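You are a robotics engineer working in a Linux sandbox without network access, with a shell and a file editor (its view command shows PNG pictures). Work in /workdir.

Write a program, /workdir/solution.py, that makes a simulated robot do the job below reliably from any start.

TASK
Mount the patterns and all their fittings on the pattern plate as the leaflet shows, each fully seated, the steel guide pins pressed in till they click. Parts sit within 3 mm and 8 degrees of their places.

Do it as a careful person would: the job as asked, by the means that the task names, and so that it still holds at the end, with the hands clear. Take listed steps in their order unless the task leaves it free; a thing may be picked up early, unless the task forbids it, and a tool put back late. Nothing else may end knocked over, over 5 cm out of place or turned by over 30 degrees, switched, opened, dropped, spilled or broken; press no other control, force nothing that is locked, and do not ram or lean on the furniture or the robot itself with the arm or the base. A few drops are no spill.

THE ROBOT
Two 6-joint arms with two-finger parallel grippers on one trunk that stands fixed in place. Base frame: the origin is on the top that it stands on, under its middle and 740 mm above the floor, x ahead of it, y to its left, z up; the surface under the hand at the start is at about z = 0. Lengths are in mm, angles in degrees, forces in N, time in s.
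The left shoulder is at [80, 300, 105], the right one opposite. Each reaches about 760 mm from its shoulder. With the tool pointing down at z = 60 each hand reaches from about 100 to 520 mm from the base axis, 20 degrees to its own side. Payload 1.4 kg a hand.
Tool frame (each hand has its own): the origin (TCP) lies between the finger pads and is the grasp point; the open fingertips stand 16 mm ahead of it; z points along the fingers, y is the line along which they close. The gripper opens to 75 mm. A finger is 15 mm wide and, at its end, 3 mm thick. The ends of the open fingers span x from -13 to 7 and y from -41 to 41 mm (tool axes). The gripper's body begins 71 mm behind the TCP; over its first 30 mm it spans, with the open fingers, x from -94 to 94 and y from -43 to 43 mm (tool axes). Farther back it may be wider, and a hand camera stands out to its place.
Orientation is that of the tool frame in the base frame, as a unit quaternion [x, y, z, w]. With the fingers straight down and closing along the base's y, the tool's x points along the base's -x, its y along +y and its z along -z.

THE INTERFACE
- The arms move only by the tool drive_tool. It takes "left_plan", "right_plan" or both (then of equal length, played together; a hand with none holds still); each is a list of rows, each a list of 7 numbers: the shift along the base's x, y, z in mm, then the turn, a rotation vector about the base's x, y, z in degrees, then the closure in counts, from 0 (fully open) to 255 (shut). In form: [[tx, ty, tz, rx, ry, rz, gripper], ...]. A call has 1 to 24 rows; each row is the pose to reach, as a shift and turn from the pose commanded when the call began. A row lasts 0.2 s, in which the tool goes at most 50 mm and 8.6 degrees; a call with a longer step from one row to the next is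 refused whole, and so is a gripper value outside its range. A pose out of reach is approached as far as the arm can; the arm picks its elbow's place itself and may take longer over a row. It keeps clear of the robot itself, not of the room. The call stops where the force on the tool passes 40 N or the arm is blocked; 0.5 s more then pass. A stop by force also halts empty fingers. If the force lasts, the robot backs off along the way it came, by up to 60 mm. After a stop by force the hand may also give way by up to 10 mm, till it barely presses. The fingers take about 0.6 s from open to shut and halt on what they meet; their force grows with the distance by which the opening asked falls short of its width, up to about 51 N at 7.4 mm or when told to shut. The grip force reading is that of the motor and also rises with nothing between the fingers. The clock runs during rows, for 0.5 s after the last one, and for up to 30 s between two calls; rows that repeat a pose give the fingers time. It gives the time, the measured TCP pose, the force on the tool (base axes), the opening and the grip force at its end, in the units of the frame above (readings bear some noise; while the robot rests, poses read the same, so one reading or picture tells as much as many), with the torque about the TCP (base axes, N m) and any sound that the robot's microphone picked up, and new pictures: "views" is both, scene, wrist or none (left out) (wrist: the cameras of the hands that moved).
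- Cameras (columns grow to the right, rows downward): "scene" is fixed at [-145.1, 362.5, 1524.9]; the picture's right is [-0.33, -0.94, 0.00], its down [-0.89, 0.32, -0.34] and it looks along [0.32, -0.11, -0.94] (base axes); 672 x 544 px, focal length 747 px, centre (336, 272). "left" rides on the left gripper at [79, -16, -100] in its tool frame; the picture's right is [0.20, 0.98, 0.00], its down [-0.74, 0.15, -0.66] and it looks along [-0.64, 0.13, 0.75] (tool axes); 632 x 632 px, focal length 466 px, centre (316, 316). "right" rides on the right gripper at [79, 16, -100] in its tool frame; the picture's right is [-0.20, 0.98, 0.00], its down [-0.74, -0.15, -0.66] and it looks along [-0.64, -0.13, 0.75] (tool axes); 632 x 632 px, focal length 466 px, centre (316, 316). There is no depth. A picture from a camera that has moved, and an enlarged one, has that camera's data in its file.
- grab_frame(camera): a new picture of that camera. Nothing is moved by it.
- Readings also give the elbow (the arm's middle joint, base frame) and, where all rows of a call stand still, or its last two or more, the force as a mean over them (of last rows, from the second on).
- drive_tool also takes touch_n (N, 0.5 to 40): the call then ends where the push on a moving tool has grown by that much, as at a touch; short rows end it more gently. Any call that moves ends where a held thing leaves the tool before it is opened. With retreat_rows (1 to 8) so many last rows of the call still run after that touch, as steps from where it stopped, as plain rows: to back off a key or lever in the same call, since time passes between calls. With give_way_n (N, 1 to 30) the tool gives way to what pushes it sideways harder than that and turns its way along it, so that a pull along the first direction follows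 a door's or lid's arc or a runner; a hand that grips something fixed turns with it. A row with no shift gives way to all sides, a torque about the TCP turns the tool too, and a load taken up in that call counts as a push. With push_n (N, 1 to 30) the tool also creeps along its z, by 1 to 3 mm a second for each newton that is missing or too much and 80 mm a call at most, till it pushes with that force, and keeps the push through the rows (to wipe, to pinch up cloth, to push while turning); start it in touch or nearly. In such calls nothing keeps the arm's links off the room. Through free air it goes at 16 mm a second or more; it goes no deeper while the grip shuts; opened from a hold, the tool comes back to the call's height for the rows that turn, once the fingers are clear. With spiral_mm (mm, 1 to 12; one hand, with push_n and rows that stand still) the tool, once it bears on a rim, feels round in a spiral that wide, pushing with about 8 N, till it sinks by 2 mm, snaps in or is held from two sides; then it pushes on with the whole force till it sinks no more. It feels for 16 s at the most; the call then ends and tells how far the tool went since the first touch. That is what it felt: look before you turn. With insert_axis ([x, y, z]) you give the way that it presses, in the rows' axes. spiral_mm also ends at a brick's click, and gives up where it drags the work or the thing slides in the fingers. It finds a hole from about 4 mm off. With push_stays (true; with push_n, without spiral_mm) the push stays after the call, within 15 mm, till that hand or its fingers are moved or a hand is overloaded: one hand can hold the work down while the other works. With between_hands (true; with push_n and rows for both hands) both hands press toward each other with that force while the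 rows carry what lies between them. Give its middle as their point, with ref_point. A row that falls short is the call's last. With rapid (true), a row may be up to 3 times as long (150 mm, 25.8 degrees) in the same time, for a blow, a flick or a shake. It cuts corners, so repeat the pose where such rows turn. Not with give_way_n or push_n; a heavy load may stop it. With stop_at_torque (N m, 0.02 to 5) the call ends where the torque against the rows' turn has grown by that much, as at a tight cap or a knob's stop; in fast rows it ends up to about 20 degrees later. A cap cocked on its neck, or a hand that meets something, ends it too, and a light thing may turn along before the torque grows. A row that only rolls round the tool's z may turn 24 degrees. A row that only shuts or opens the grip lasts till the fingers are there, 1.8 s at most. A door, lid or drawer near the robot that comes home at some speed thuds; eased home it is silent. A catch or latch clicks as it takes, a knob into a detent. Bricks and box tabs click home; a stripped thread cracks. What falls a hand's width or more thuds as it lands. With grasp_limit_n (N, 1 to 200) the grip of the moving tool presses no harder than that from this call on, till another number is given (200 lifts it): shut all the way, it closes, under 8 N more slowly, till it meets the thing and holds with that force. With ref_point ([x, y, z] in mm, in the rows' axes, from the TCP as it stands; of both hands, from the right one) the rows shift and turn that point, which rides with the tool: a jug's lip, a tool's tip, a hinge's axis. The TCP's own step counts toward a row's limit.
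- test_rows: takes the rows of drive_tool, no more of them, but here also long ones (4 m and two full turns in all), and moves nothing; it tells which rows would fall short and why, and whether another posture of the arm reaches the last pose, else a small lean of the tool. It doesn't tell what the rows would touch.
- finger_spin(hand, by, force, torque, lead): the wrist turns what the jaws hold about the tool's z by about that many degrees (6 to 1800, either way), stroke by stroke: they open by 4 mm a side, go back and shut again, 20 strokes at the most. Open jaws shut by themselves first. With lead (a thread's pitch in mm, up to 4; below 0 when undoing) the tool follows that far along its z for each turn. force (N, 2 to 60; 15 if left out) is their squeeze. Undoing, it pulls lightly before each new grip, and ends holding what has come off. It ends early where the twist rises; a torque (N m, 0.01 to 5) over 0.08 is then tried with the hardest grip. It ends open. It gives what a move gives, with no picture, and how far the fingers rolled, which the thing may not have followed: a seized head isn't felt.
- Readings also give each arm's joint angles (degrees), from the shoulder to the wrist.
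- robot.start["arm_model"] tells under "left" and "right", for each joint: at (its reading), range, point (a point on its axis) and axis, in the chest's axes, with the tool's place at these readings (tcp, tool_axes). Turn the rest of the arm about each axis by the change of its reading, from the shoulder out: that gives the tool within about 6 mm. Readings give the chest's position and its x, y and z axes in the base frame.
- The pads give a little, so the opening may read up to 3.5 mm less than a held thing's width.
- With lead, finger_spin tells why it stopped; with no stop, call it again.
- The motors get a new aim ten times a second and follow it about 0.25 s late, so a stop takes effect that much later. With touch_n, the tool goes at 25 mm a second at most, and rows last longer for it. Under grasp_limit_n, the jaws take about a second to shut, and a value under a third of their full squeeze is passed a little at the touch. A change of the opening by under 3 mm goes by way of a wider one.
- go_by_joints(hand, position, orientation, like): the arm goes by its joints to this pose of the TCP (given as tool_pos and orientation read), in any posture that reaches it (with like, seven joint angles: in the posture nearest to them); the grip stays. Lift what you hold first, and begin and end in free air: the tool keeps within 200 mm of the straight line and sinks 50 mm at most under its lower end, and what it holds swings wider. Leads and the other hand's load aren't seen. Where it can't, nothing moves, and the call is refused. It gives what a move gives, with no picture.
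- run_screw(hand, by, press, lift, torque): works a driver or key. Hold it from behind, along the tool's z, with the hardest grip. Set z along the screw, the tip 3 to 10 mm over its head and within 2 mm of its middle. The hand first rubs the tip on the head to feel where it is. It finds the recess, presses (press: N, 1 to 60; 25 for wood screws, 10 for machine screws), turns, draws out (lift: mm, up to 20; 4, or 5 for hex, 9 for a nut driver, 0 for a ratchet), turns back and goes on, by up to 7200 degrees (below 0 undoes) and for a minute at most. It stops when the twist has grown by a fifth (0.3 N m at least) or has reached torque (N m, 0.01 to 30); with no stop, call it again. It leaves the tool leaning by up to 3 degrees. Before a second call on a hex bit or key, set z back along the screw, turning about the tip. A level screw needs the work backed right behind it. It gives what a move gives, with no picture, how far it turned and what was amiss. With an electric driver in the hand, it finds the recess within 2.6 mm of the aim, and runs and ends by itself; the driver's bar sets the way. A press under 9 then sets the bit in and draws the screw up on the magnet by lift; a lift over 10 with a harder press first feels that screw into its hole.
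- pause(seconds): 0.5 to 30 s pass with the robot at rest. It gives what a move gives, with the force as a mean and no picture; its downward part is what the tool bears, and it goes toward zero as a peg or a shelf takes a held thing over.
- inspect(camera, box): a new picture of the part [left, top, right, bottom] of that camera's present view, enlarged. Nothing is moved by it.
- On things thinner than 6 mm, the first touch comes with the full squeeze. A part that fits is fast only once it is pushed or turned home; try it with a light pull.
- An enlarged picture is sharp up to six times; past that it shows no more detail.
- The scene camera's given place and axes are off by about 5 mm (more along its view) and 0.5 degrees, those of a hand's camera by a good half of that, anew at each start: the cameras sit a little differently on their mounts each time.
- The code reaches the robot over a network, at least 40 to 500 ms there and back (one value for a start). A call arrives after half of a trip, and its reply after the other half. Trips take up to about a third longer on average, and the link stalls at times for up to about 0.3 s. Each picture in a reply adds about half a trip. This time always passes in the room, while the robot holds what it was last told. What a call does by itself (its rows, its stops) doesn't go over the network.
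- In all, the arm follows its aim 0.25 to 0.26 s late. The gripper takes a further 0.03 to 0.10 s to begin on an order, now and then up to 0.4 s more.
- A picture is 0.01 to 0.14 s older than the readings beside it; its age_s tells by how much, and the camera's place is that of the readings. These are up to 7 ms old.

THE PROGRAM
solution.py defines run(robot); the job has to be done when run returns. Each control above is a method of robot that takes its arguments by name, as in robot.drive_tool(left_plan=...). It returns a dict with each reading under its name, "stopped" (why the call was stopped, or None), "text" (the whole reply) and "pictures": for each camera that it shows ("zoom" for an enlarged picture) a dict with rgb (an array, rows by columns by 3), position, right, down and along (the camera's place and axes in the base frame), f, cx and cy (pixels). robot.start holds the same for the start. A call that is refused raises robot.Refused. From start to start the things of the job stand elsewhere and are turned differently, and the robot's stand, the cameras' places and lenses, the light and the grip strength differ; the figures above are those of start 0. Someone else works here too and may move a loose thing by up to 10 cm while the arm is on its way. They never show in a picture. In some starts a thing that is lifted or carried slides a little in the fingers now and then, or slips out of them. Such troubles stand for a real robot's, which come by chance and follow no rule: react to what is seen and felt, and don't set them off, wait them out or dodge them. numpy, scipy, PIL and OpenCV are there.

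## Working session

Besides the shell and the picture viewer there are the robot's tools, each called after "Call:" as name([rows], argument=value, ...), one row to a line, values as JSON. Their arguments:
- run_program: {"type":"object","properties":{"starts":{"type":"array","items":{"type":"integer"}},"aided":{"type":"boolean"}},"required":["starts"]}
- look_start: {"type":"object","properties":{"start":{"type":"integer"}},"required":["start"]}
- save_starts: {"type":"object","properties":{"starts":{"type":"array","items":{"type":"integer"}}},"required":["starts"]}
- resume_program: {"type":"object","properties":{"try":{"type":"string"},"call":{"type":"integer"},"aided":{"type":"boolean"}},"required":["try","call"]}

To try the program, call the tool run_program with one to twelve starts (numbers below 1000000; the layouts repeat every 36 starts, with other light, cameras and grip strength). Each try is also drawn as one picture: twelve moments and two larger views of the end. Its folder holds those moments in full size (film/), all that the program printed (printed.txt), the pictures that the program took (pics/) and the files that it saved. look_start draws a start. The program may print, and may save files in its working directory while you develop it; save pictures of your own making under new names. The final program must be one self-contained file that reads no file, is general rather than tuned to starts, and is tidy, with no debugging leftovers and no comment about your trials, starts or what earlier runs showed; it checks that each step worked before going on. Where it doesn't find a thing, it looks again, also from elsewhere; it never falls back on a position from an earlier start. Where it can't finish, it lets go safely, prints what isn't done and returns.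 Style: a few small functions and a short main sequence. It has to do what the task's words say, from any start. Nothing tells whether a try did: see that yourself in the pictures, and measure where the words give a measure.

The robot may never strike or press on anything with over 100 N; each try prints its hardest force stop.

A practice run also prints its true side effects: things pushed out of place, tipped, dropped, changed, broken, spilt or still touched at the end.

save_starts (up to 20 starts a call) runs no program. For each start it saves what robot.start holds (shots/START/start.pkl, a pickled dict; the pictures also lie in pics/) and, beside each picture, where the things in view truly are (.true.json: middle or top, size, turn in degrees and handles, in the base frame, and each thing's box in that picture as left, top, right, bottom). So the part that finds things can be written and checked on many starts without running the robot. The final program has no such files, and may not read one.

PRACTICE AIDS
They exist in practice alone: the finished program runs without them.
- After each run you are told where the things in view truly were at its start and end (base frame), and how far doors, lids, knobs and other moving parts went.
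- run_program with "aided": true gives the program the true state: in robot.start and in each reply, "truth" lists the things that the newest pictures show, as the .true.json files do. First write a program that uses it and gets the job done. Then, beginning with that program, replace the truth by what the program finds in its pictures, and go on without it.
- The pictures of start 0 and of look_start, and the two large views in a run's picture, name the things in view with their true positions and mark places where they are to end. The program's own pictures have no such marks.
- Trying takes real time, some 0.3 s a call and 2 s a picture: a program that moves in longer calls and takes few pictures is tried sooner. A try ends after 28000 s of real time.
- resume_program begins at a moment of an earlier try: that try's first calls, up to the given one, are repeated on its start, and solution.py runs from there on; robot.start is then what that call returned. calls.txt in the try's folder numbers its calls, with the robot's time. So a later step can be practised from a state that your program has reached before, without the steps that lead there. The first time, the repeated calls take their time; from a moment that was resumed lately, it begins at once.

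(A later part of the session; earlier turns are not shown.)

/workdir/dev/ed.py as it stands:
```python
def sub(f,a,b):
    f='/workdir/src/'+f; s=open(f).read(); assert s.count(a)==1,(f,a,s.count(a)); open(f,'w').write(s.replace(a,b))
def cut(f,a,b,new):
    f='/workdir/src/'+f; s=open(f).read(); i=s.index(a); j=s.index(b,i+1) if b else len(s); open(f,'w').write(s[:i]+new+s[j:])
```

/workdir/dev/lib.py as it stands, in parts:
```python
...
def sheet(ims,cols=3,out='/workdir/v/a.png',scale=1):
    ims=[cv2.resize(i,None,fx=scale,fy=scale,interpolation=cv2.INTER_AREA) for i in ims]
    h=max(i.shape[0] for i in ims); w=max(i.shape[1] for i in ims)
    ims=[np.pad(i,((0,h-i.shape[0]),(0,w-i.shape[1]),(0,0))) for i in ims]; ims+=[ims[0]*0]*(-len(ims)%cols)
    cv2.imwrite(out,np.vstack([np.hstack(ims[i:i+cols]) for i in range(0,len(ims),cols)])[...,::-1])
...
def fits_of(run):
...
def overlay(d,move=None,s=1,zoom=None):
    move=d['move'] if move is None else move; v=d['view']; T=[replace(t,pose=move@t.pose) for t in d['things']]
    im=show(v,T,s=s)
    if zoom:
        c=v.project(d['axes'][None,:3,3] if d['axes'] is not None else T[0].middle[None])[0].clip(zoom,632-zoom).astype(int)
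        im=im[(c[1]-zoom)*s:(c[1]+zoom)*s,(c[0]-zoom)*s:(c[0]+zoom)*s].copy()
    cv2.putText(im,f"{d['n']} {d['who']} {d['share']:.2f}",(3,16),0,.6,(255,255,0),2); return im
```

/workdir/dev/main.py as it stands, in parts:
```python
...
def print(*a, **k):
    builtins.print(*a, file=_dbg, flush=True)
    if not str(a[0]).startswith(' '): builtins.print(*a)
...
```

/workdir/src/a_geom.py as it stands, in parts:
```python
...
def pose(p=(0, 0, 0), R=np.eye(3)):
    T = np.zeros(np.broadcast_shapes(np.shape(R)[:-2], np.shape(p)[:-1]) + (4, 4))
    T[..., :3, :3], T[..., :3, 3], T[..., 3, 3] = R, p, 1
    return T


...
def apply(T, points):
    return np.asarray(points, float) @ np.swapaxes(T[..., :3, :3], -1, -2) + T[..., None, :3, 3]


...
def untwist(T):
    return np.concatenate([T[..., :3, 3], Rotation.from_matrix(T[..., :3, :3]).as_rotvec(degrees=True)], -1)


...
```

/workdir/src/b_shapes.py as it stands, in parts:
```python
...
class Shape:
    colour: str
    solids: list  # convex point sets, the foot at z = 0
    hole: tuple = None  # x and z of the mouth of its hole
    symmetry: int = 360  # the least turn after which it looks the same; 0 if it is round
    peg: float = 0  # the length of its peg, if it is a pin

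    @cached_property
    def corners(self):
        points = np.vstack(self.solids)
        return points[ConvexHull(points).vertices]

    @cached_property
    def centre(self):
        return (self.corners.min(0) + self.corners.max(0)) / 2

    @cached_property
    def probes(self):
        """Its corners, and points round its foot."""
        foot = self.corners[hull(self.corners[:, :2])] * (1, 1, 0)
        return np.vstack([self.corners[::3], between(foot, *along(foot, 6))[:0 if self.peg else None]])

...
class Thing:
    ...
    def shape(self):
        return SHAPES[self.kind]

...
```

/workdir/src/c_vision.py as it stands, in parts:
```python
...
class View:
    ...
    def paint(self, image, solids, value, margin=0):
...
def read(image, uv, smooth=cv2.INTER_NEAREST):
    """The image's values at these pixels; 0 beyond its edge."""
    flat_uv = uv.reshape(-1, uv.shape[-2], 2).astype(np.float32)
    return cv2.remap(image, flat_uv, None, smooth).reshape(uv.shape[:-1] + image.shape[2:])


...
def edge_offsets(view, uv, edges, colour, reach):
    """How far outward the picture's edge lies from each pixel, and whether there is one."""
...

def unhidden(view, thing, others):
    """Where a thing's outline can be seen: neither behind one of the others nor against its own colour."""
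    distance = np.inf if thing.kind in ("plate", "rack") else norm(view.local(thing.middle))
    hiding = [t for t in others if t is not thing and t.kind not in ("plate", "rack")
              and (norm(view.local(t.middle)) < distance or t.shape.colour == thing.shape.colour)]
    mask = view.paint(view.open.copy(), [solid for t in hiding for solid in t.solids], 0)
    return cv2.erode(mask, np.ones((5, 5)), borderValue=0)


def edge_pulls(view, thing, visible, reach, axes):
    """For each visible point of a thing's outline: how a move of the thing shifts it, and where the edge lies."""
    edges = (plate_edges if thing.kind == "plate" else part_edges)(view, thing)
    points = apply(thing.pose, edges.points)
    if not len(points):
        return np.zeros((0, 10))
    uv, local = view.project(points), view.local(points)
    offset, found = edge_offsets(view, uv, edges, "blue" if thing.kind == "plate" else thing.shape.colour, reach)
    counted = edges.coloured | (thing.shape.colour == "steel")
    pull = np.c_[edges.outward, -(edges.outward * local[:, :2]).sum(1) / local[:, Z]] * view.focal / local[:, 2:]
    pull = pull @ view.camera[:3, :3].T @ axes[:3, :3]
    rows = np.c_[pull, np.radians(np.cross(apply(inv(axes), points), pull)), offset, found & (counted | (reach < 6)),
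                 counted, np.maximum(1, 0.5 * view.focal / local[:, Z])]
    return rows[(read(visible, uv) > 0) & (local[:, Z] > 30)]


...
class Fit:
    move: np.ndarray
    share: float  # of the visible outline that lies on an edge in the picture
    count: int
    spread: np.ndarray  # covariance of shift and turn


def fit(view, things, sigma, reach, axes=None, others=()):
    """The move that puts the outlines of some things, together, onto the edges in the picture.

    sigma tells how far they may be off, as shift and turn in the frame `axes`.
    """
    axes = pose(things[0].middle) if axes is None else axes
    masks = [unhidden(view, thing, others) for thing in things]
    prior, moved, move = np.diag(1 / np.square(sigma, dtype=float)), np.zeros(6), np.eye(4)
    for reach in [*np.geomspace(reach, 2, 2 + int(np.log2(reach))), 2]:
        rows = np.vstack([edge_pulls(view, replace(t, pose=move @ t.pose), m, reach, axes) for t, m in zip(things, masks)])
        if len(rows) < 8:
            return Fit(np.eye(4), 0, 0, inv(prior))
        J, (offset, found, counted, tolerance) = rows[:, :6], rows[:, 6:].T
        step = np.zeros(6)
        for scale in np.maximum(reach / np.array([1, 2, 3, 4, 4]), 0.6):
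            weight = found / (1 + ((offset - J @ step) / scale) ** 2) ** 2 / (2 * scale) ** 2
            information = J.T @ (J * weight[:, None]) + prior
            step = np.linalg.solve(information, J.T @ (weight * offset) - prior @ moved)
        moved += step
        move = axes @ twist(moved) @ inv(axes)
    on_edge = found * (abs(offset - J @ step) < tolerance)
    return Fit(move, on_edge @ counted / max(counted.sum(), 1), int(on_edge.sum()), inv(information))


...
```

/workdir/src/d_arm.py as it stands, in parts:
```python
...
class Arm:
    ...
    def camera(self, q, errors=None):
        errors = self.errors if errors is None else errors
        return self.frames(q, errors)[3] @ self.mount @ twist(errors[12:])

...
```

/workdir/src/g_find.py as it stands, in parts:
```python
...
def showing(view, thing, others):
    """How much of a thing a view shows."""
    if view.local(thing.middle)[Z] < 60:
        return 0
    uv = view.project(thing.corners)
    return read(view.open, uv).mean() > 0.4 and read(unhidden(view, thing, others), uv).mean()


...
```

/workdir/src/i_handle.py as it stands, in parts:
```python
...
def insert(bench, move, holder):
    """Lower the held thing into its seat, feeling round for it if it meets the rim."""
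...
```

```bash
cd /workdir && cat dev/main.py dev/run1.py dev/tap.py dev/d.sh dev/fits.py dev/lib.py dev/ed.py dev/plan24.py dev/pics.py
```

```text
RESUME = None
def snapshot(b, k):
    import pickle
    r = b.robot; b.robot = None
    for a in b.arms: a.robot = None; a.reply = {x: y for x, y in a.reply.items() if x != 'pictures'}
    import io
    class P(pickle.Pickler):
        def reducer_override(s, o):
            return NotImplemented
        def persistent_id(s, o):
            return o.__name__ if isinstance(o, type) and o.__name__ in ('Bench', 'Arm', 'Thing', 'Sighting') else None
    import copyreg
    def plain(o): return dict(o.__dict__)
    T = list(dict.fromkeys(b.things + b.mounted))
    d = dict(k=k, arms=[{x: y for x, y in a.__dict__.items() if x not in ('lens', 'held', 'robot')} for a in b.arms], things=[plain(t) for t in T],
             mounted=[T.index(t) for t in b.mounted], table=b.table, leaflet=plain(b.leaflet), lens=[{**a.lens, 'rgb': a.lens['rgb'].shape} for a in b.arms])
    pickle.dump(d, open(f'snap_{r.n}.pkl', 'wb'))
    b.robot = r
    for a in b.arms: a.robot = r
def restore(robot, d):
    b = Bench.__new__(Bench); b.robot = robot; b.arms = []
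    for x, lens in zip(d['arms'], d['lens']):
        a = Arm.__new__(Arm); a.__dict__.update(x); a.robot = robot; a.held = None; a.taken = np.eye(4); a.lens = {**lens, 'rgb': np.zeros(lens['rgb'], np.uint8)}; b.arms.append(a)
    b.things = [Thing(**t) for t in d['things']]; b.mounted = [b.things[i] for i in d['mounted']]; b.plate = b.mounted[0]
    b.table, b.leaflet, b.unseen, b.sightings = d['table'], Thing(**d['leaflet']), [], []
    b.last_seen = {}
    return b
def begin(robot):
    import pickle, base64, time
    np.set_printoptions(precision=1, suppress=True, linewidth=200)
    robot = Tap(robot)
    if RESUME:
        d = pickle.loads(base64.b64decode(RESUME[1])); robot.n = RESUME[0]
        return restore(robot, d), d['k']
    b = Bench(robot); survey(b); print('survey', robot.n, round(time.process_time()), b.missing(), [(t.kind, round(float(t.score), 2)) for t in b.loose() if t.score < .7])
    return b, 0
import builtins
_dbg = open('dbg.txt', 'w')
def print(*a, **k):
    builtins.print(*a, file=_dbg, flush=True)
    if not str(a[0]).startswith(' '): builtins.print(*a)
_fit, _fits = fit, open('fits.pkl', 'wb')
def fit(view, things, sigma, reach, axes=None, others=()):
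    import pickle, sys
    found = _fit(view, things, sigma, reach, axes, others)
    who = sys._getframe(1).f_code.co_name
    if who == 'best_fit': return found
    if hasattr(view, 'arm') and who not in ('sight_plate', '<listcomp>', 'confirm'):
        T = list(dict.fromkeys(list(things) + list(others)))
        pickle.dump(dict(n=view.arm.robot.n, who=who, camera=view.camera, open=cv2.imencode('.png', view.open)[1], all=[(t.kind, t.pose, t.floor) for t in T],
                         things=[T.index(t) for t in things], others=[T.index(t) for t in others], sigma=sigma, reach=reach, axes=axes, move=found.move, share=found.share), _fits); _fits.flush()
    return found
_best = best_fit
def best_fit(view, thing, starts, sigma, reach, axes=None, others=()):
    import pickle, sys
    found = _best(view, thing, starts, sigma, reach, axes, others)
    if hasattr(view, 'arm'):
        T = list(dict.fromkeys([thing] + list(others)))
        pickle.dump(dict(n=view.arm.robot.n, who=sys._getframe(1).f_code.co_name, camera=view.camera, open=cv2.imencode('.png', view.open)[1], all=[(t.kind, t.pose, t.floor) for t in T],
                         things=[0], others=[T.index(t) for t in others], sigma=sigma, reach=reach, axes=axes, move=found.move, share=found.share), _fits); _fits.flush()
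    return found
def run(robot):
    b, k0 = begin(robot)
    for k, step in enumerate(steps(b)):
        if k < k0: continue
        snapshot(b, k)
        if k >= LAST: break
        trouble = fit_part(b, *step)
        if trouble: print('GAVE UP', step[0], trouble); break
    for a in b.arms: b.park(a)
LAST = 19


class Tap:
    """dev only: logs calls and replies"""
    def __init__(s, robot):
        s.r = robot; s.start = robot.start; s.Refused = robot.Refused; s.n = 0; s.last = robot.start
        s.f = open('log.pkl', 'wb'); s.dump('start', {}, robot.start)
    def dump(s, name, kw, r):
        import pickle
        r = dict(r); r['pictures'] = {k: {**p, 'rgb': cv2.imencode('.png', p['rgb'])[1]} for k, p in (r.get('pictures') or {}).items()}
        pickle.dump((s.n, name, kw, r), s.f); s.f.flush()
    def __getattr__(s, name):
        def call(**kw):
            s.n += 1
            r = getattr(s.r, name)(**kw); s.dump(name, kw, r)
            if r.get('stopped'): print('   [stopped]', s.n, r['stopped'])
            return r
        return call
#!/bin/bash
# d.sh [run]  short debug log
r=${1:-$(ls -d /workdir/runs/* | tail -1)}; [ -d $r ] || r=/workdir/runs/$r
grep -v 'settle\|    held\|    plate' $r/dbg.txt | cut -c1-175
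exec(open('/workdir/dev/lib.py').read())
# fits.py RUN "[calls]" [scale] [zoom]
ns=eval(sys.argv[2]); sc=float(sys.argv[3]) if len(sys.argv)>3 else .75; zoom=int(sys.argv[4]) if len(sys.argv)>4 else None
ims=[overlay(d,s=2 if sc>1 else 1,zoom=zoom) for d in fits_of(sys.argv[1]) if d['n'] in ns]
sc=sc/2 if sc>1 else sc
sheet(ims,max(1,min(len(ims),int(1500//(ims[0].shape[1]*sc)))),scale=sc)
import glob,pickle,sys,time,os,json
for f in sorted(glob.glob('/workdir/src/*.py')): exec(compile(open(f).read(),f,'exec'))
np.set_printoptions(precision=2,suppress=True,linewidth=200)
def cam_of(p):
    U,_,V=np.linalg.svd(np.array([p['right'],p['down'],p['along']]).T); return pose(p['position'],U@V)
def show(view,things=(),gamma=.7,col=(0,255,255),s=1):
    im=(255*(view.rgb/255).clip(0,1)**gamma).astype(np.uint8); im[view.open==0]//=2
    im=cv2.resize(im,None,fx=s,fy=s,interpolation=cv2.INTER_CUBIC)
    for t in things:
        e=(plate_edges if t.kind=='plate' else part_edges)(view,t)
        for q in view.project(apply(t.pose,e.points)):
            if abs(q).max()<3000: cv2.circle(im,(int(((q[0]+.5)*s-.5)*8),int(((q[1]+.5)*s-.5)*8)),6,col,-1,cv2.LINE_AA,3)
    return im
def sheet(ims,cols=3,out='/workdir/v/a.png',scale=1):
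    ims=[cv2.resize(i,None,fx=scale,fy=scale,interpolation=cv2.INTER_AREA) for i in ims]
    h=max(i.shape[0] for i in ims); w=max(i.shape[1] for i in ims)
    ims=[np.pad(i,((0,h-i.shape[0]),(0,w-i.shape[1]),(0,0))) for i in ims]; ims+=[ims[0]*0]*(-len(ims)%cols)
    cv2.imwrite(out,np.vstack([np.hstack(ims[i:i+cols]) for i in range(0,len(ims),cols)])[...,::-1])
def load(run):
    out=[]; f=open(glob.glob(f'/workdir/runs/{run}')[0]+'/log.pkl','rb')
    try:
        while True: out.append(pickle.load(f))
    except Exception: return out
def pic(p): return {**p,'rgb':cv2.imdecode(p['rgb'],cv2.IMREAD_COLOR)} if p['rgb'].ndim<3 else p
class Fake:
    Refused=Exception
    def __init__(s,L): s.start=dict(L[0][3]); s.start['pictures']={k:pic(p) for k,p in s.start['pictures'].items()}
def views_of(L,b,errors=True):
    """yield (n, view) for hand pictures, replaying the readings"""
    for n,name,kw,rep in L[1:]:
        if 'left_tool_pos' in rep:
            for a in b.arms: a.note(rep)
        if name=='grab_frame' and kw['camera']!='scene':
            a=b.arms[kw['camera']=='right']; p=pic(rep['pictures'][kw['camera']])
            class R: grab_frame=staticmethod(lambda camera:{'pictures':{camera:p}})
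            a.robot=R; v=b.look(a); v.n=n; yield v
def scene_of(L,k=-1):
    p=pic([r['pictures']['scene'] for _,_,_,r in L if 'scene' in r['pictures']][k]); return View(p,cam_of(p))
def survey_of(run):
    L=load(run); b=Bench(Fake(L)); e,P=pickle.load(open(f'/workdir/runs/{run}/cal.pkl','rb'))
    for a,x in zip(b.arms,e): a.errors=x
    b.plate=Thing('plate',P); return b,list(views_of(L,b))
def truth_of(s):
    out={}
    for f in glob.glob(f'/workdir/shots/{s}/pics/*.true.json'):
        for t in json.load(open(f))['things']: out[t['name'],tuple(t['centre'])]=t
    return list(out.values())
def fits_of(run):
    L={n:rep for n,_,_,rep in load(run)}; f=open(glob.glob(f'/workdir/runs/{run}')[0]+'/fits.pkl','rb')
    while True:
        try: d=pickle.load(f)
        except Exception: return
        n=d['n']
        while not L[n]['pictures']: n-=1
        d['view']=View(pic(next(iter(L[n]['pictures'].values()))),d['camera']); d['view'].open=cv2.imdecode(d['open'],0)
        T=[Thing(*t) for t in d['all']]; d['things']=[T[i] for i in d['things']]; d['others']=[T[i] for i in d['others']]
        yield d
def overlay(d,move=None,s=1,zoom=None):
    move=d['move'] if move is None else move; v=d['view']; T=[replace(t,pose=move@t.pose) for t in d['things']]
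    im=show(v,T,s=s)
    if zoom:
        c=v.project(d['axes'][None,:3,3] if d['axes'] is not None else T[0].middle[None])[0].clip(zoom,632-zoom).astype(int)
        im=im[(c[1]-zoom)*s:(c[1]+zoom)*s,(c[0]-zoom)*s:(c[0]+zoom)*s].copy()
    cv2.putText(im,f"{d['n']} {d['who']} {d['share']:.2f}",(3,16),0,.6,(255,255,0),2); return im
def sub(f,a,b):
    f='/workdir/src/'+f; s=open(f).read(); assert s.count(a)==1,(f,a,s.count(a)); open(f,'w').write(s.replace(a,b))
def cut(f,a,b,new):
    f='/workdir/src/'+f; s=open(f).read(); i=s.index(a); j=s.index(b,i+1) if b else len(s); open(f,'w').write(s[:i]+new+s[j:])
__name__='x'; exec(open('/workdir/dev/plansim.py').read())
class R: pass
for s in map(int,sys.argv[1:]):
    r=R(); r.start=pickle.load(open(f'shots/{s}/start.pkl','rb')); b=Bench(r); T=truth_of(s)
    plate=find_plate(b.overview(r.start))
    if plate.score<.2: (x0,y0),(x1,y1)=b.table; plate=Thing('plate',flat(x0+420,(y0+y1)/2,0,-90))
    b.plate=plate; b.mounted=[plate] + [Thing("bush", plate.pose @ flat(x, y, PLATE_TOP), PLATE_TOP) for x, y in BUSHES]; b.things=list(b.mounted)
    for t in T:
        k='rack' if 'rack' in t['name'] else t['name']
        if k not in WANTED and k!='rack': continue
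        sh=SHAPES[k]; lying=t.get('tilt',0)>45
        b.things.append(Thing(k,flat(*t['centre'][:2],0 if lying else t['foot_top_z'][0],t['yaw'])@sh.stances[lying]))
    print('==',s,plate.pose[:2,3],round(plate.score,2)); simulate(b)
exec(open('/workdir/dev/lib.py').read())
run=sys.argv[1]; ns=eval(sys.argv[2]); sc=float(sys.argv[3]) if len(sys.argv)>3 else .5
crop=eval(sys.argv[4]) if len(sys.argv)>4 else (0,0,672,544)
ims=[]
for n,name,kw,rep in load(run):
    if n in ns:
        for k,p in rep['pictures'].items():
            im=(255*(pic(p)['rgb']/255)**.75).astype(np.uint8)[crop[1]:crop[3],crop[0]:crop[2]]
            im=cv2.resize(im,None,fx=sc,fy=sc,interpolation=cv2.INTER_AREA); cv2.putText(im,f'{n} {k}',(3,14),0,.5,(0,255,255),1); ims.append(im)
sheet(ims,max(1,min(len(ims),1500//ims[0].shape[1])))
```

```bash
cd /workdir && sed -n '/gate block/,$p' runs/025_start0/dbg.txt | cut -c1-200 | head -70
```

```text
  gate block [189.  16.   9.] left c3.8 w18.0 tilt 0 pad [-0. -4. 12.] final True [334. 190.] call 466
    take [ 0.1 -0.3 -1.8 -0.  -0.1 -0. ] 0.81 [ 0.4 -1.3  0.   0.   0.  -0.3]
      settle [-1.6  0.7 -2.5 -0.3  0.6 -0.3]
      settle [-0.3 -0.3 -0.3  0.1  0.2  0.1]
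    grip 16.9 18.0 [ 0.2  0.2  0.3 -0.1 -0.2 -0.2] [-0.2, 1.1, 0.7]
    held [-1.8  0.5  0.7  0.2  1.1 -0.5] 1.0 29 [0.4 0.4 0.9 1.4 3.4 1.2]
    held [ 0.1  0.3 -1.1  0.1 -1.1 -0.4] 0.84 26 [0.4 0.4 1.  1.4 3.6 1.3]
    plate [ 1.   1.9  0.1 -0.  -0.  -0. ] 0.76 438 [0.1 0.  0.1 0.1 0.1 0. ]
      settle [ 0.4 -0.3 -0.4  0.   0.   0.1]
    held [-0.6  0.  -0.6 -0.1 -0.5  0.1] 0.33 10 [1.5 1.5 1.5 1.4 3.8 1.7]
   slid [-8.3 -0.  -6.9 -0.1 13.9  0.2] 0.33 0.57 13
    plate [ 0.8  1.2  0.3 -0.1 -0.2 -0.3] 0.88 385 [0.1 0.  0.1 0.1 0.1 0. ]
      settle [-8.   1.5 -3.1  0.2  1.8 -0.2]
      settle [-3.1  0.9  0.2  0.1  0.5 -0.1]
   peck 487 20 (0, 0) [ 3.1 -0.9 22.3] [ 5.5 -1.6 11. ] [ 5.4 -1.7 10.8 -0.6 -1.7 -0.1] [0.2, 0.8, 9.1] []
      settle [-1.   0.5 -0.3  0.3  0.4 -0. ]
    held [ 0. -0. -0. -0.  0.  0.] 0.0 0 [2.  1.5 2.  1.5 4.  2. ]
   slid [ 2.2  0.5  1.8  0.1 17.4 -0.9] 0.0 0.41 12
FAILURE 490 gate block it can't be made out in the hand
RECOVER 491 there is no place to set it down
RECOVER 492 there is no place to set it down
RECOVER 492 there is no place to set it down
RECOVER 492 there is no place to set it down
  gate block [335. 191.  50.] left c4.7 w18.0 tilt 0 pad [-0. -4. 12.] final True [334. 190.] call 492
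    new gate block [305.8 270.1  29. ] 0.8 1.0
FAILURE 494 gate block it is not where it was
    held [ 0.  0. -0.  0. -0. -0.] 0.0 0 [2.  1.5 2.  1.5 4.  2. ]
   slid [ 0.  0. -0.  0. -0. -0.] 0.0 0.0 0
RECOVER 496 it can't be made out in the hand
    held [ 0.  0.  0. -0. -0. -0.] 0.0 0 [2.  1.5 2.  1.5 4.  2. ]
   slid [ 0.  0.  0. -0. -0. -0.] 0.0 0.0 0
RECOVER 499 it can't be made out in the hand
    held [ 0.  0.  0.  0. -0.  0.] 0.0 0 [2.  1.5 2.  1.5 4.  2. ]
   slid [ 0.  0.  0.  0. -0.  0.] 0.0 0.0 0
RECOVER 502 it can't be made out in the hand
    held [ 0.  0.  0.  0. -0. -0.] 0.0 0 [2.  1.5 2.  1.5 4.  2. ]
   slid [ 0.  0.  0.  0. -0. -0.] 0.0 0.0 0
RECOVER 505 it can't be made out in the hand
  gate block [306. 270.  29.] left c5.3 w18.0 tilt 0 pad [ 0.  4. 12.] final True [334. 190.] call 505
    take [ 1.6 -0.5 -0.3  0.  -0.   0.3] 0.96 [-0.5 -1.8  0.   0.   0.  -0.6]
      settle [11.6 -2.3  3.  -1.5 -1.8  0.2]
      settle [ 0.6  0.5 -0.2 -0.3 -0.2 -0.1]
      settle [-0.7 -0.3  0.2 -0.  -0.1 -0.1]
    grip 16.8 18.0 [ 0.7  0.2 -0.2  0.   0.1 -0. ] [-0.1, 0.8, 0.8]
    held [ 0.2  0.7 -0.2 -0.   0.2 -0.1] 0.68 21 [0.9 0.4 1.4 1.4 3.8 1.2]
   slid [-4.8  1.6  6.2 -0.3 15.9 -0.2] 0.68 0.71 25
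    held [ 0.2 -0.3  0.4  0.1  0.2 -0.1] 0.33 11 [1.4 0.6 1.4 1.4 3.8 1.8]
   slid [ 6.7  0.8 -6.3  0.   0.5  0. ] 0.33 0.78 28
    plate [ 0.5  1.3  0.4  0.1  0.1 -0.4] 0.81 435 [0.1 0.  0.1 0.1 0.1 0. ]
      settle [ 0.5  0.5 -0.2 -0.  -0.1  0. ]
    held [ 0.   0.   0.  -0.2 -0.   0.3] 0.24 9 [1.4 1.5 1.4 1.4 4.  1.8]
   slid [-9.7  0.1 -1.8  0.1 15.1 -0.4] 0.24 0.57 13
    plate [ 1.   1.5  0.3 -0.2 -0.2 -0.4] 0.91 397 [0.1 0.  0.1 0.1 0.1 0. ]
      settle [-4.6  1.3 -3.3  0.5  1.2  0. ]
      settle [-4.5  1.3 -3.1  0.1  1.  -0. ]
   peck 527 20 (0, 0) [ 4.5 -1.3 25.6] [ 4.7 -0.8 24.4] [ 4.3 -1.4 23.2 -0.6 -2.5 -0.3] [-5.0, 1.0, 20.2] []
      settle [-2.7  1.2  0.6  0.6  0.5  0. ]
    held [-0.2  0.  -0.2 -0.  -0.1  0. ] 0.04 1 [1.6 1.5 1.4 1.5 3.8 2. ]
   slid [ 9.1  0.1  2.  -0.2  0.5  0.7] 0.04 0.21 7
FAILURE 530 gate block it can't be made out in the hand
RECOVER 531 there is no place to set it down
RECOVER 532 there is no place to set it down
RECOVER 533 there is no place to set it down
RECOVER 533 there is no place to set it down
  gate block [338. 191.  49.] left c4.6 w18.0 tilt 0 pad [ 0.  4. 12.] final True [334. 190.] call 533
    gone gate block [301.1 265.3  78.2] 0.05
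    new gate block [323.  276.3  29. ] 0.79 1.0
FAILURE 535 gate block it is not where it was
    held [ 0.  0.  0.  0. -0.  0.] 0.0 0 [2.  1.5 2.  1.5 4.  2. ]
   slid [ 0.  0.  0.  0. -0.  0.] 0.0 0.0 0
```

```bash
cd /workdir && python3 - <<'E'
exec(open('/workdir/dev/lib.py').read())
F=[d for d in fits_of('025_start0') if 466<d['n']<530 and d['who']=='sight_held']
print([(d['n'],round(d['share'],2)) for d in F])
seen=set(); ims=[]
for d in F:
    if d['n'] in seen: continue
    seen.add(d['n']); ims.append(overlay(d,s=3,zoom=80))
sheet(ims,4,scale=.78)
E
```

```text
[(478, np.float64(1.0)), (480, np.float64(0.84)), (483, np.float64(0.33)), (483, np.float64(0.57)), (490, np.float64(0.0)), (490, np.float64(0.41)), (496, np.float64(0.0)), (496, np.float64(0.0)), (499, np.float64(0.0)), (499, np.float64(0.0)), (502, np.float64(0.0)), (502, np.float64(0.0)), (505, np.float64(0.0)), (505, np.float64(0.0)), (518, np.float64(0.68)), (518, np.float64(0.71)), (520, np.float64(0.33)), (520, np.float64(0.78)), (523, np.float64(0.24)), (523, np.float64(0.57))]
```

View /workdir/v/a.png

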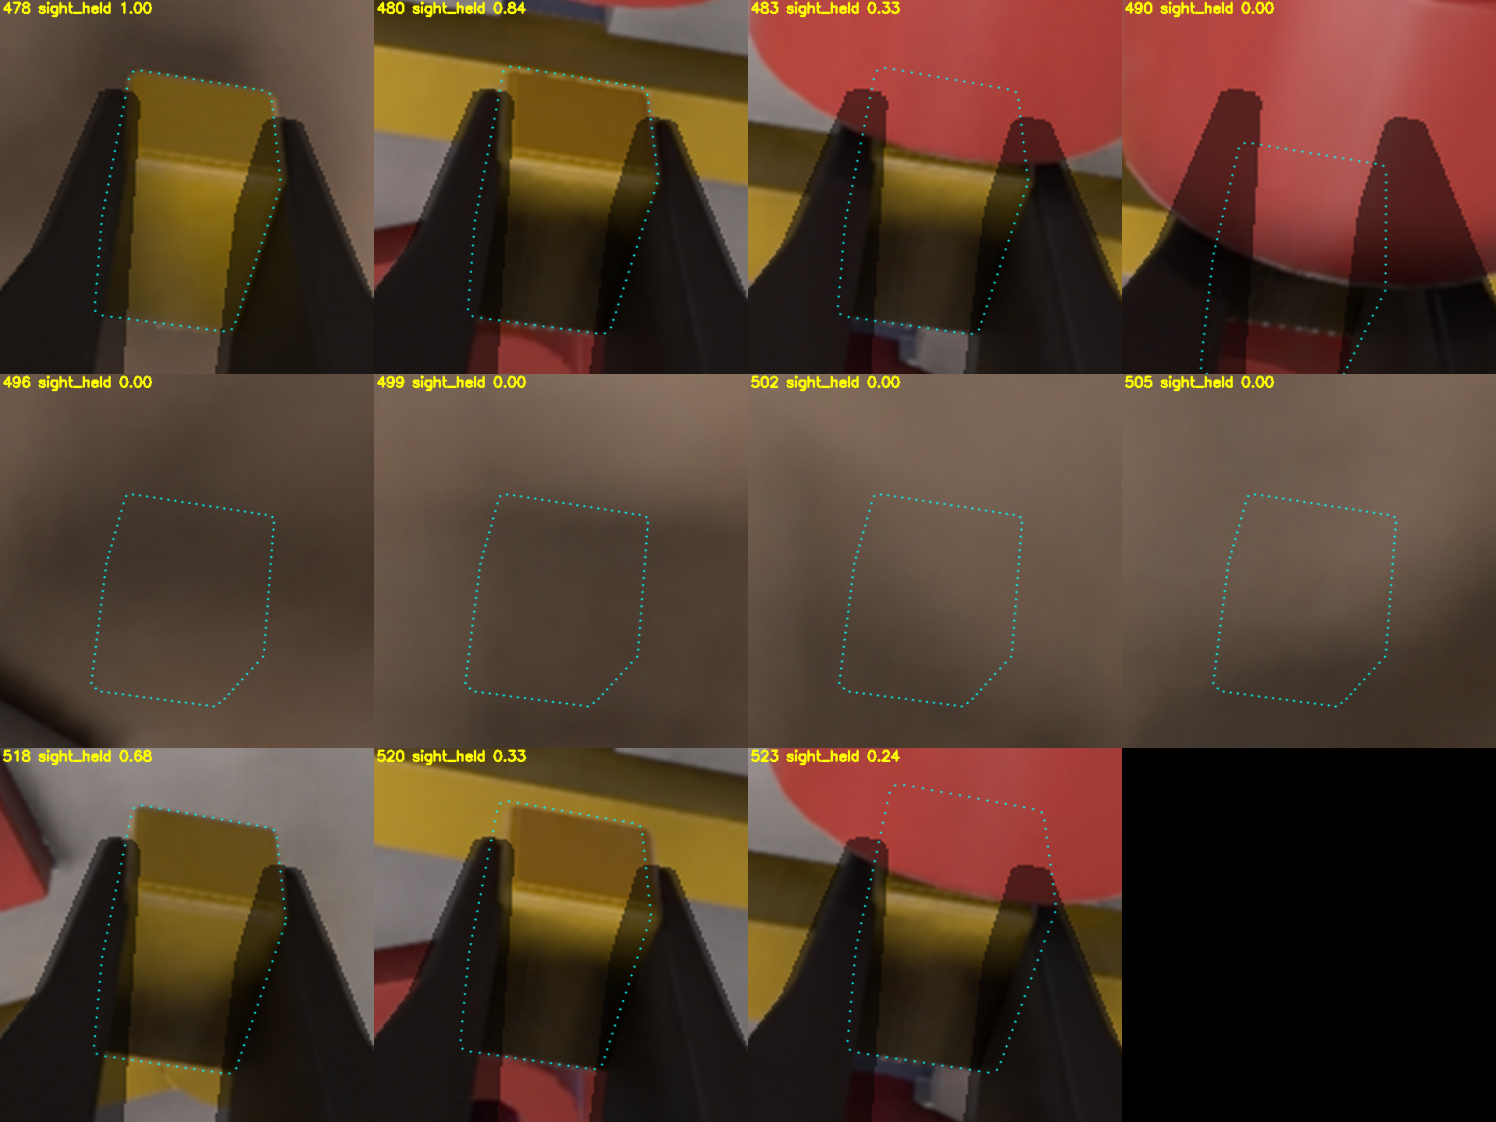

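```bash
cd /workdir && cp -r src /tmp/src_ctx4 && python3 - <<'E'
exec(open('dev/ed.py').read())
sub('b_shapes.py','''    @cached_property
    def centre(self):''','''    @cached_property
    def faces(self):
        """For each solid, the planes round it."""
        return [np.unique(ConvexHull(solid).equations.round(3), axis=0) for solid in self.solids]

    @cached_property
    def centre(self):''')
cut('c_vision.py','def unhidden(','def edge_pulls(','''def unhidden(view, thing, others):
    """A map of where a thing's outline is hidden (0), has its own colour behind it (1), or stands out (2)."""
    others, mask = [t for t in others if t is not thing], 2 * view.open
    view.paint(mask, [solid for t in others if t.shape.colour == thing.shape.colour for solid in t.solids], 1)
    points = np.vstack([view.camera[:3, 3], np.maximum(thing.corners, (-np.inf, -np.inf, thing.floor))])
    for other in others:
        local = np.insert(apply(inv(other.pose), points), 3, 1, 1)
        view.paint(mask, [solid for solid, faces in zip(other.solids, other.shape.faces) if (local @ faces.T).min(0).max() < -2], 0)
    return cv2.erode(mask * view.open, np.ones((5, 5)), borderValue=0)


''')
sub('c_vision.py','''    offset, found = edge_offsets(view, uv, edges, "blue" if thing.kind == "plate" else thing.shape.colour, reach)
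    counted = edges.coloured | (thing.shape.colour == "steel")
''','''    sight = read(visible, uv)
    edges.coloured &= sight == 2
    offset, found = edge_offsets(view, uv, edges, "blue" if thing.kind == "plate" else thing.shape.colour, reach)
    counted = edges.coloured | (thing.shape.colour == "steel")
''')
sub('c_vision.py','return rows[(read(visible, uv) > 0) & (local[:, Z] > 30)]','return rows[(sight > 0) & (local[:, Z] > 30)]')
sub('c_vision.py','''    share: float  # of the visible outline that lies on an edge in the picture
    count: int
    spread: np.ndarray  # covariance of shift and turn
''','''    count: int  # points of the outline that lie on an edge in the picture
    misses: int  # points that should do so, but don't
    spread: np.ndarray  # covariance of shift and turn

    @property
    def share(self):
        return self.count / max(self.count + self.misses, 1)
''')
sub('c_vision.py','return Fit(move, on_edge @ counted / max(counted.sum(), 1), int(on_edge.sum()), inv(information))','return Fit(move, int(on_edge @ counted), int((1 - on_edge) @ counted), inv(information))')
sub('g_find.py','read(unhidden(view, thing, others), uv).mean()','(read(unhidden(view, thing, others), uv) == 2).mean()')
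E
python3 - <<'E'
exec(open('/workdir/dev/lib.py').read())
F=list(fits_of('025_start0'))
allt=[d for d in F if d['who']=='sight_assembly'][0]['others']
for d in F:
    if d['n']>530: break
    t0=time.time()
    o=d['others'] if d['who']!='sight_held' else [t for t in allt if t.kind!='gate block']
    f=fit(d['view'],d['things'],d['sigma'],d['reach'],d['axes'],o)
    ax=d['axes'] if d['axes'] is not None else pose(d['things'][0].middle)
    print(d['n'],d['who'],d['things'][0].kind,round(d['share'],2),'->',round(f.share,2),f.count,f.misses,untwist(inv(ax)@f.move@ax),round(time.time()-t0,2))
E
```

```text
362 approach wheel pattern 0.93 -> 0.93 131 10 [-0.01  0.01  1.64 -0.33  0.4   0.11] 0.03
370 sight_held wheel pattern 1.0 -> 1.0 115 0 [-0.93  0.1  -1.31  0.02  1.43 -0.06] 0.01
372 sight_held wheel pattern 1.0 -> 0.0 0 0 [0. 0. 0. 0. 0. 0.] 0.01
372 sight_assembly plate 0.89 -> 0.89 186 24 [ 0.69 -0.65  0.82 -0.34 -0.36 -0.09] 0.29
375 sight_held wheel pattern 1.0 -> 0.97 63 2 [ 0.15  0.16 -1.26  0.23  1.19 -0.26] 0.01
375 sight_assembly plate 0.91 -> 0.9 201 22 [0.81 0.52 1.53 0.16 0.28 0.32] 0.29
385 sight_assembly plate 0.91 -> 0.91 152 15 [ 1.41  1.45  1.62 -0.36  0.02  0.11] 0.3
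385 sight_mounted wheel pattern 0.96 -> 0.96 76 3 [ 2.24 -1.6  -3.51  1.23  1.03 -0.06] 0.01
389 approach bearing pattern 0.95 -> 0.95 165 8 [ 0.03 -0.05  0.78  0.31 -0.2   0.04] 0.02
398 sight_held bearing pattern 0.97 -> 0.94 73 5 [-0.52 -0.69 -0.21  0.16  0.22 -0.11] 0.02
401 sight_held bearing pattern 0.97 -> 0.97 138 5 [-0.19 -0.86 -0.73 -0.25 -0.57  0.01] 0.02
401 sight_assembly plate 0.87 -> 0.85 213 39 [ 0.99  0.4   0.31  0.03  0.18 -0.14] 0.09
404 sight_held bearing pattern 0.97 -> 0.97 139 5 [-0.17 -0.81 -0.7  -0.16 -0.6   0.  ] 0.01
404 sight_assembly plate 0.79 -> 0.8 193 49 [ 1.27  0.95  0.41  0.08  0.23 -0.13] 0.09
414 sight_assembly plate 0.88 -> 0.85 301 55 [1.31 0.42 0.27 0.15 0.17 0.07] 0.09
414 sight_mounted bearing pattern 0.98 -> 0.98 140 3 [ 0.72  0.43 -0.79 -0.53  0.03 -0.41] 0.02
418 approach lever pattern 1.0 -> 1.0 153 0 [-1.44 -0.48  4.88 -0.32 -0.17  1.8 ] 0.01
426 sight_held lever pattern 0.94 -> 0.91 130 13 [-0.83 -0.12  0.01  0.61 -1.28  1.63] 0.01
428 sight_held lever pattern 0.91 -> 0.88 129 18 [-0.79 -0.18 -0.03  0.3  -1.74  2.01] 0.01
441 approach lever pattern 0.75 -> 0.75 92 30 [-0.07  0.14 -0.92  0.39  0.13 -0.43] 0.01
450 sight_held lever pattern 0.89 -> 0.88 74 10 [-0.82 -0.47 -2.58  0.99 -1.3  -2.43] 0.01
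453 sight_held lever pattern 0.9 -> 0.9 108 12 [-1.07 -0.44 -2.11  1.04 -1.26 -2.57] 0.01
453 sight_assembly plate 0.84 -> 0.84 163 30 [ 0.22 -0.43  0.   -0.25 -0.74 -0.01] 0.14
456 sight_held lever pattern 0.91 -> 0.91 109 11 [-1.   -0.45 -2.1   0.9  -1.55 -2.54] 0.01
456 sight_assembly plate 0.83 -> 0.83 136 27 [ 0.78 -0.3  -0.23 -0.15 -0.22  0.11] 0.17
466 sight_assembly plate 0.79 -> 0.79 142 38 [-0.19 -0.19 -0.06 -0.28 -0.75  0.04] 0.13
466 sight_mounted lever pattern 1.0 -> 1.0 62 0 [-0.21 -0.23  0.08 -0.13 -1.02  0.47] 0.01
470 approach gate block 0.81 -> 0.81 70 16 [ 0.07 -0.28 -1.84 -0.   -0.09 -0.03] 0.01
478 sight_held gate block 1.0 -> 1.0 29 0 [-1.75  0.55  0.66  0.16  1.09 -0.45] 0.01
480 sight_held gate block 0.84 -> 0.7 7 3 [ 0.14  0.31 -1.11  0.09 -1.13 -0.39] 0.01
480 sight_assembly plate 0.76 -> 0.74 275 99 [ 0.49  1.71  0.73 -0.03  0.17  0.03] 0.11
483 sight_held gate block 0.33 -> 0.33 10 20 [-0.59  0.   -0.6  -0.06 -0.52  0.1 ] 0.01
483 sight_held gate block 0.57 -> 0.31 9 20 [-0.59  0.   -0.6  -0.14 -0.53  0.57] 0.01
483 sight_assembly plate 0.88 -> 0.88 271 36 [ 0.79  1.13  0.37 -0.12 -0.18 -0.36] 0.12
490 sight_held gate block 0.0 -> 0.0 0 10 [ 0. -0. -0. -0.  0.  0.] 0.01
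490 sight_held gate block 0.41 -> 0.0 0 10 [ 0. -0. -0. -0.  0.  0.] 0.01
496 sight_held gate block 0.0 -> 0.0 0 96 [ 0.  0. -0.  0. -0. -0.] 0.01
496 sight_held gate block 0.0 -> 0.0 0 96 [ 0.  0. -0.  0. -0. -0.] 0.01
499 sight_held gate block 0.0 -> 0.0 0 0 [ 0.  0.  0. -0. -0. -0.] 0.0
499 sight_held gate block 0.0 -> 0.0 0 0 [ 0.  0.  0. -0. -0. -0.] 0.0
502 sight_held gate block 0.0 -> 0.0 0 96 [ 0.  0.  0.  0. -0.  0.] 0.01
502 sight_held gate block 0.0 -> 0.0 0 96 [ 0.  0.  0.  0. -0.  0.] 0.01
505 sight_held gate block 0.0 -> 0.0 0 96 [ 0.  0.  0.  0. -0. -0.] 0.01
505 sight_held gate block 0.0 -> 0.0 0 96 [ 0.  0.  0.  0. -0. -0.] 0.01
509 approach gate block 0.96 -> 0.96 43 2 [ 1.62 -0.53 -0.26  0.04 -0.04  0.31] 0.01
518 sight_held gate block 0.68 -> 1.0 23 0 [-0.47  0.81  0.66  0.03  1.16 -0.08] 0.01
518 sight_held gate block 0.71 -> 1.0 23 0 [-0.5   0.82  0.53  0.1   2.26 -0.13] 0.01
520 sight_held gate block 0.33 -> 0.89 8 1 [-0.7   1.01  0.97 -0.1   0.88  0.1 ] 0.01
520 sight_held gate block 0.78 -> 0.89 8 1 [-0.91  1.05  1.21 -0.08  1.43  0.1 ] 0.01
520 sight_assembly plate 0.81 -> 0.8 289 71 [ 0.4   1.25  0.56 -0.02  0.07 -0.43] 0.11
523 sight_held gate block 0.24 -> 0.24 9 28 [ 0.02  0.    0.02 -0.15 -0.01  0.28] 0.01
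523 sight_held gate block 0.57 -> 0.25 9 27 [ 0.01  0.    0.01 -0.17 -0.03  0.68] 0.01
523 sight_assembly plate 0.91 -> 0.9 272 29 [ 1.05  1.52  0.34 -0.18 -0.22 -0.41] 0.12
530 sight_held gate block 0.04 -> 0.11 1 8 [-0.03  0.   -0.03 -0.   -0.03  0.  ] 0.01
530 sight_held gate block 0.21 -> 0.11 1 8 [-0.03  0.   -0.03 -0.   -0.02  0.  ] 0.01
```

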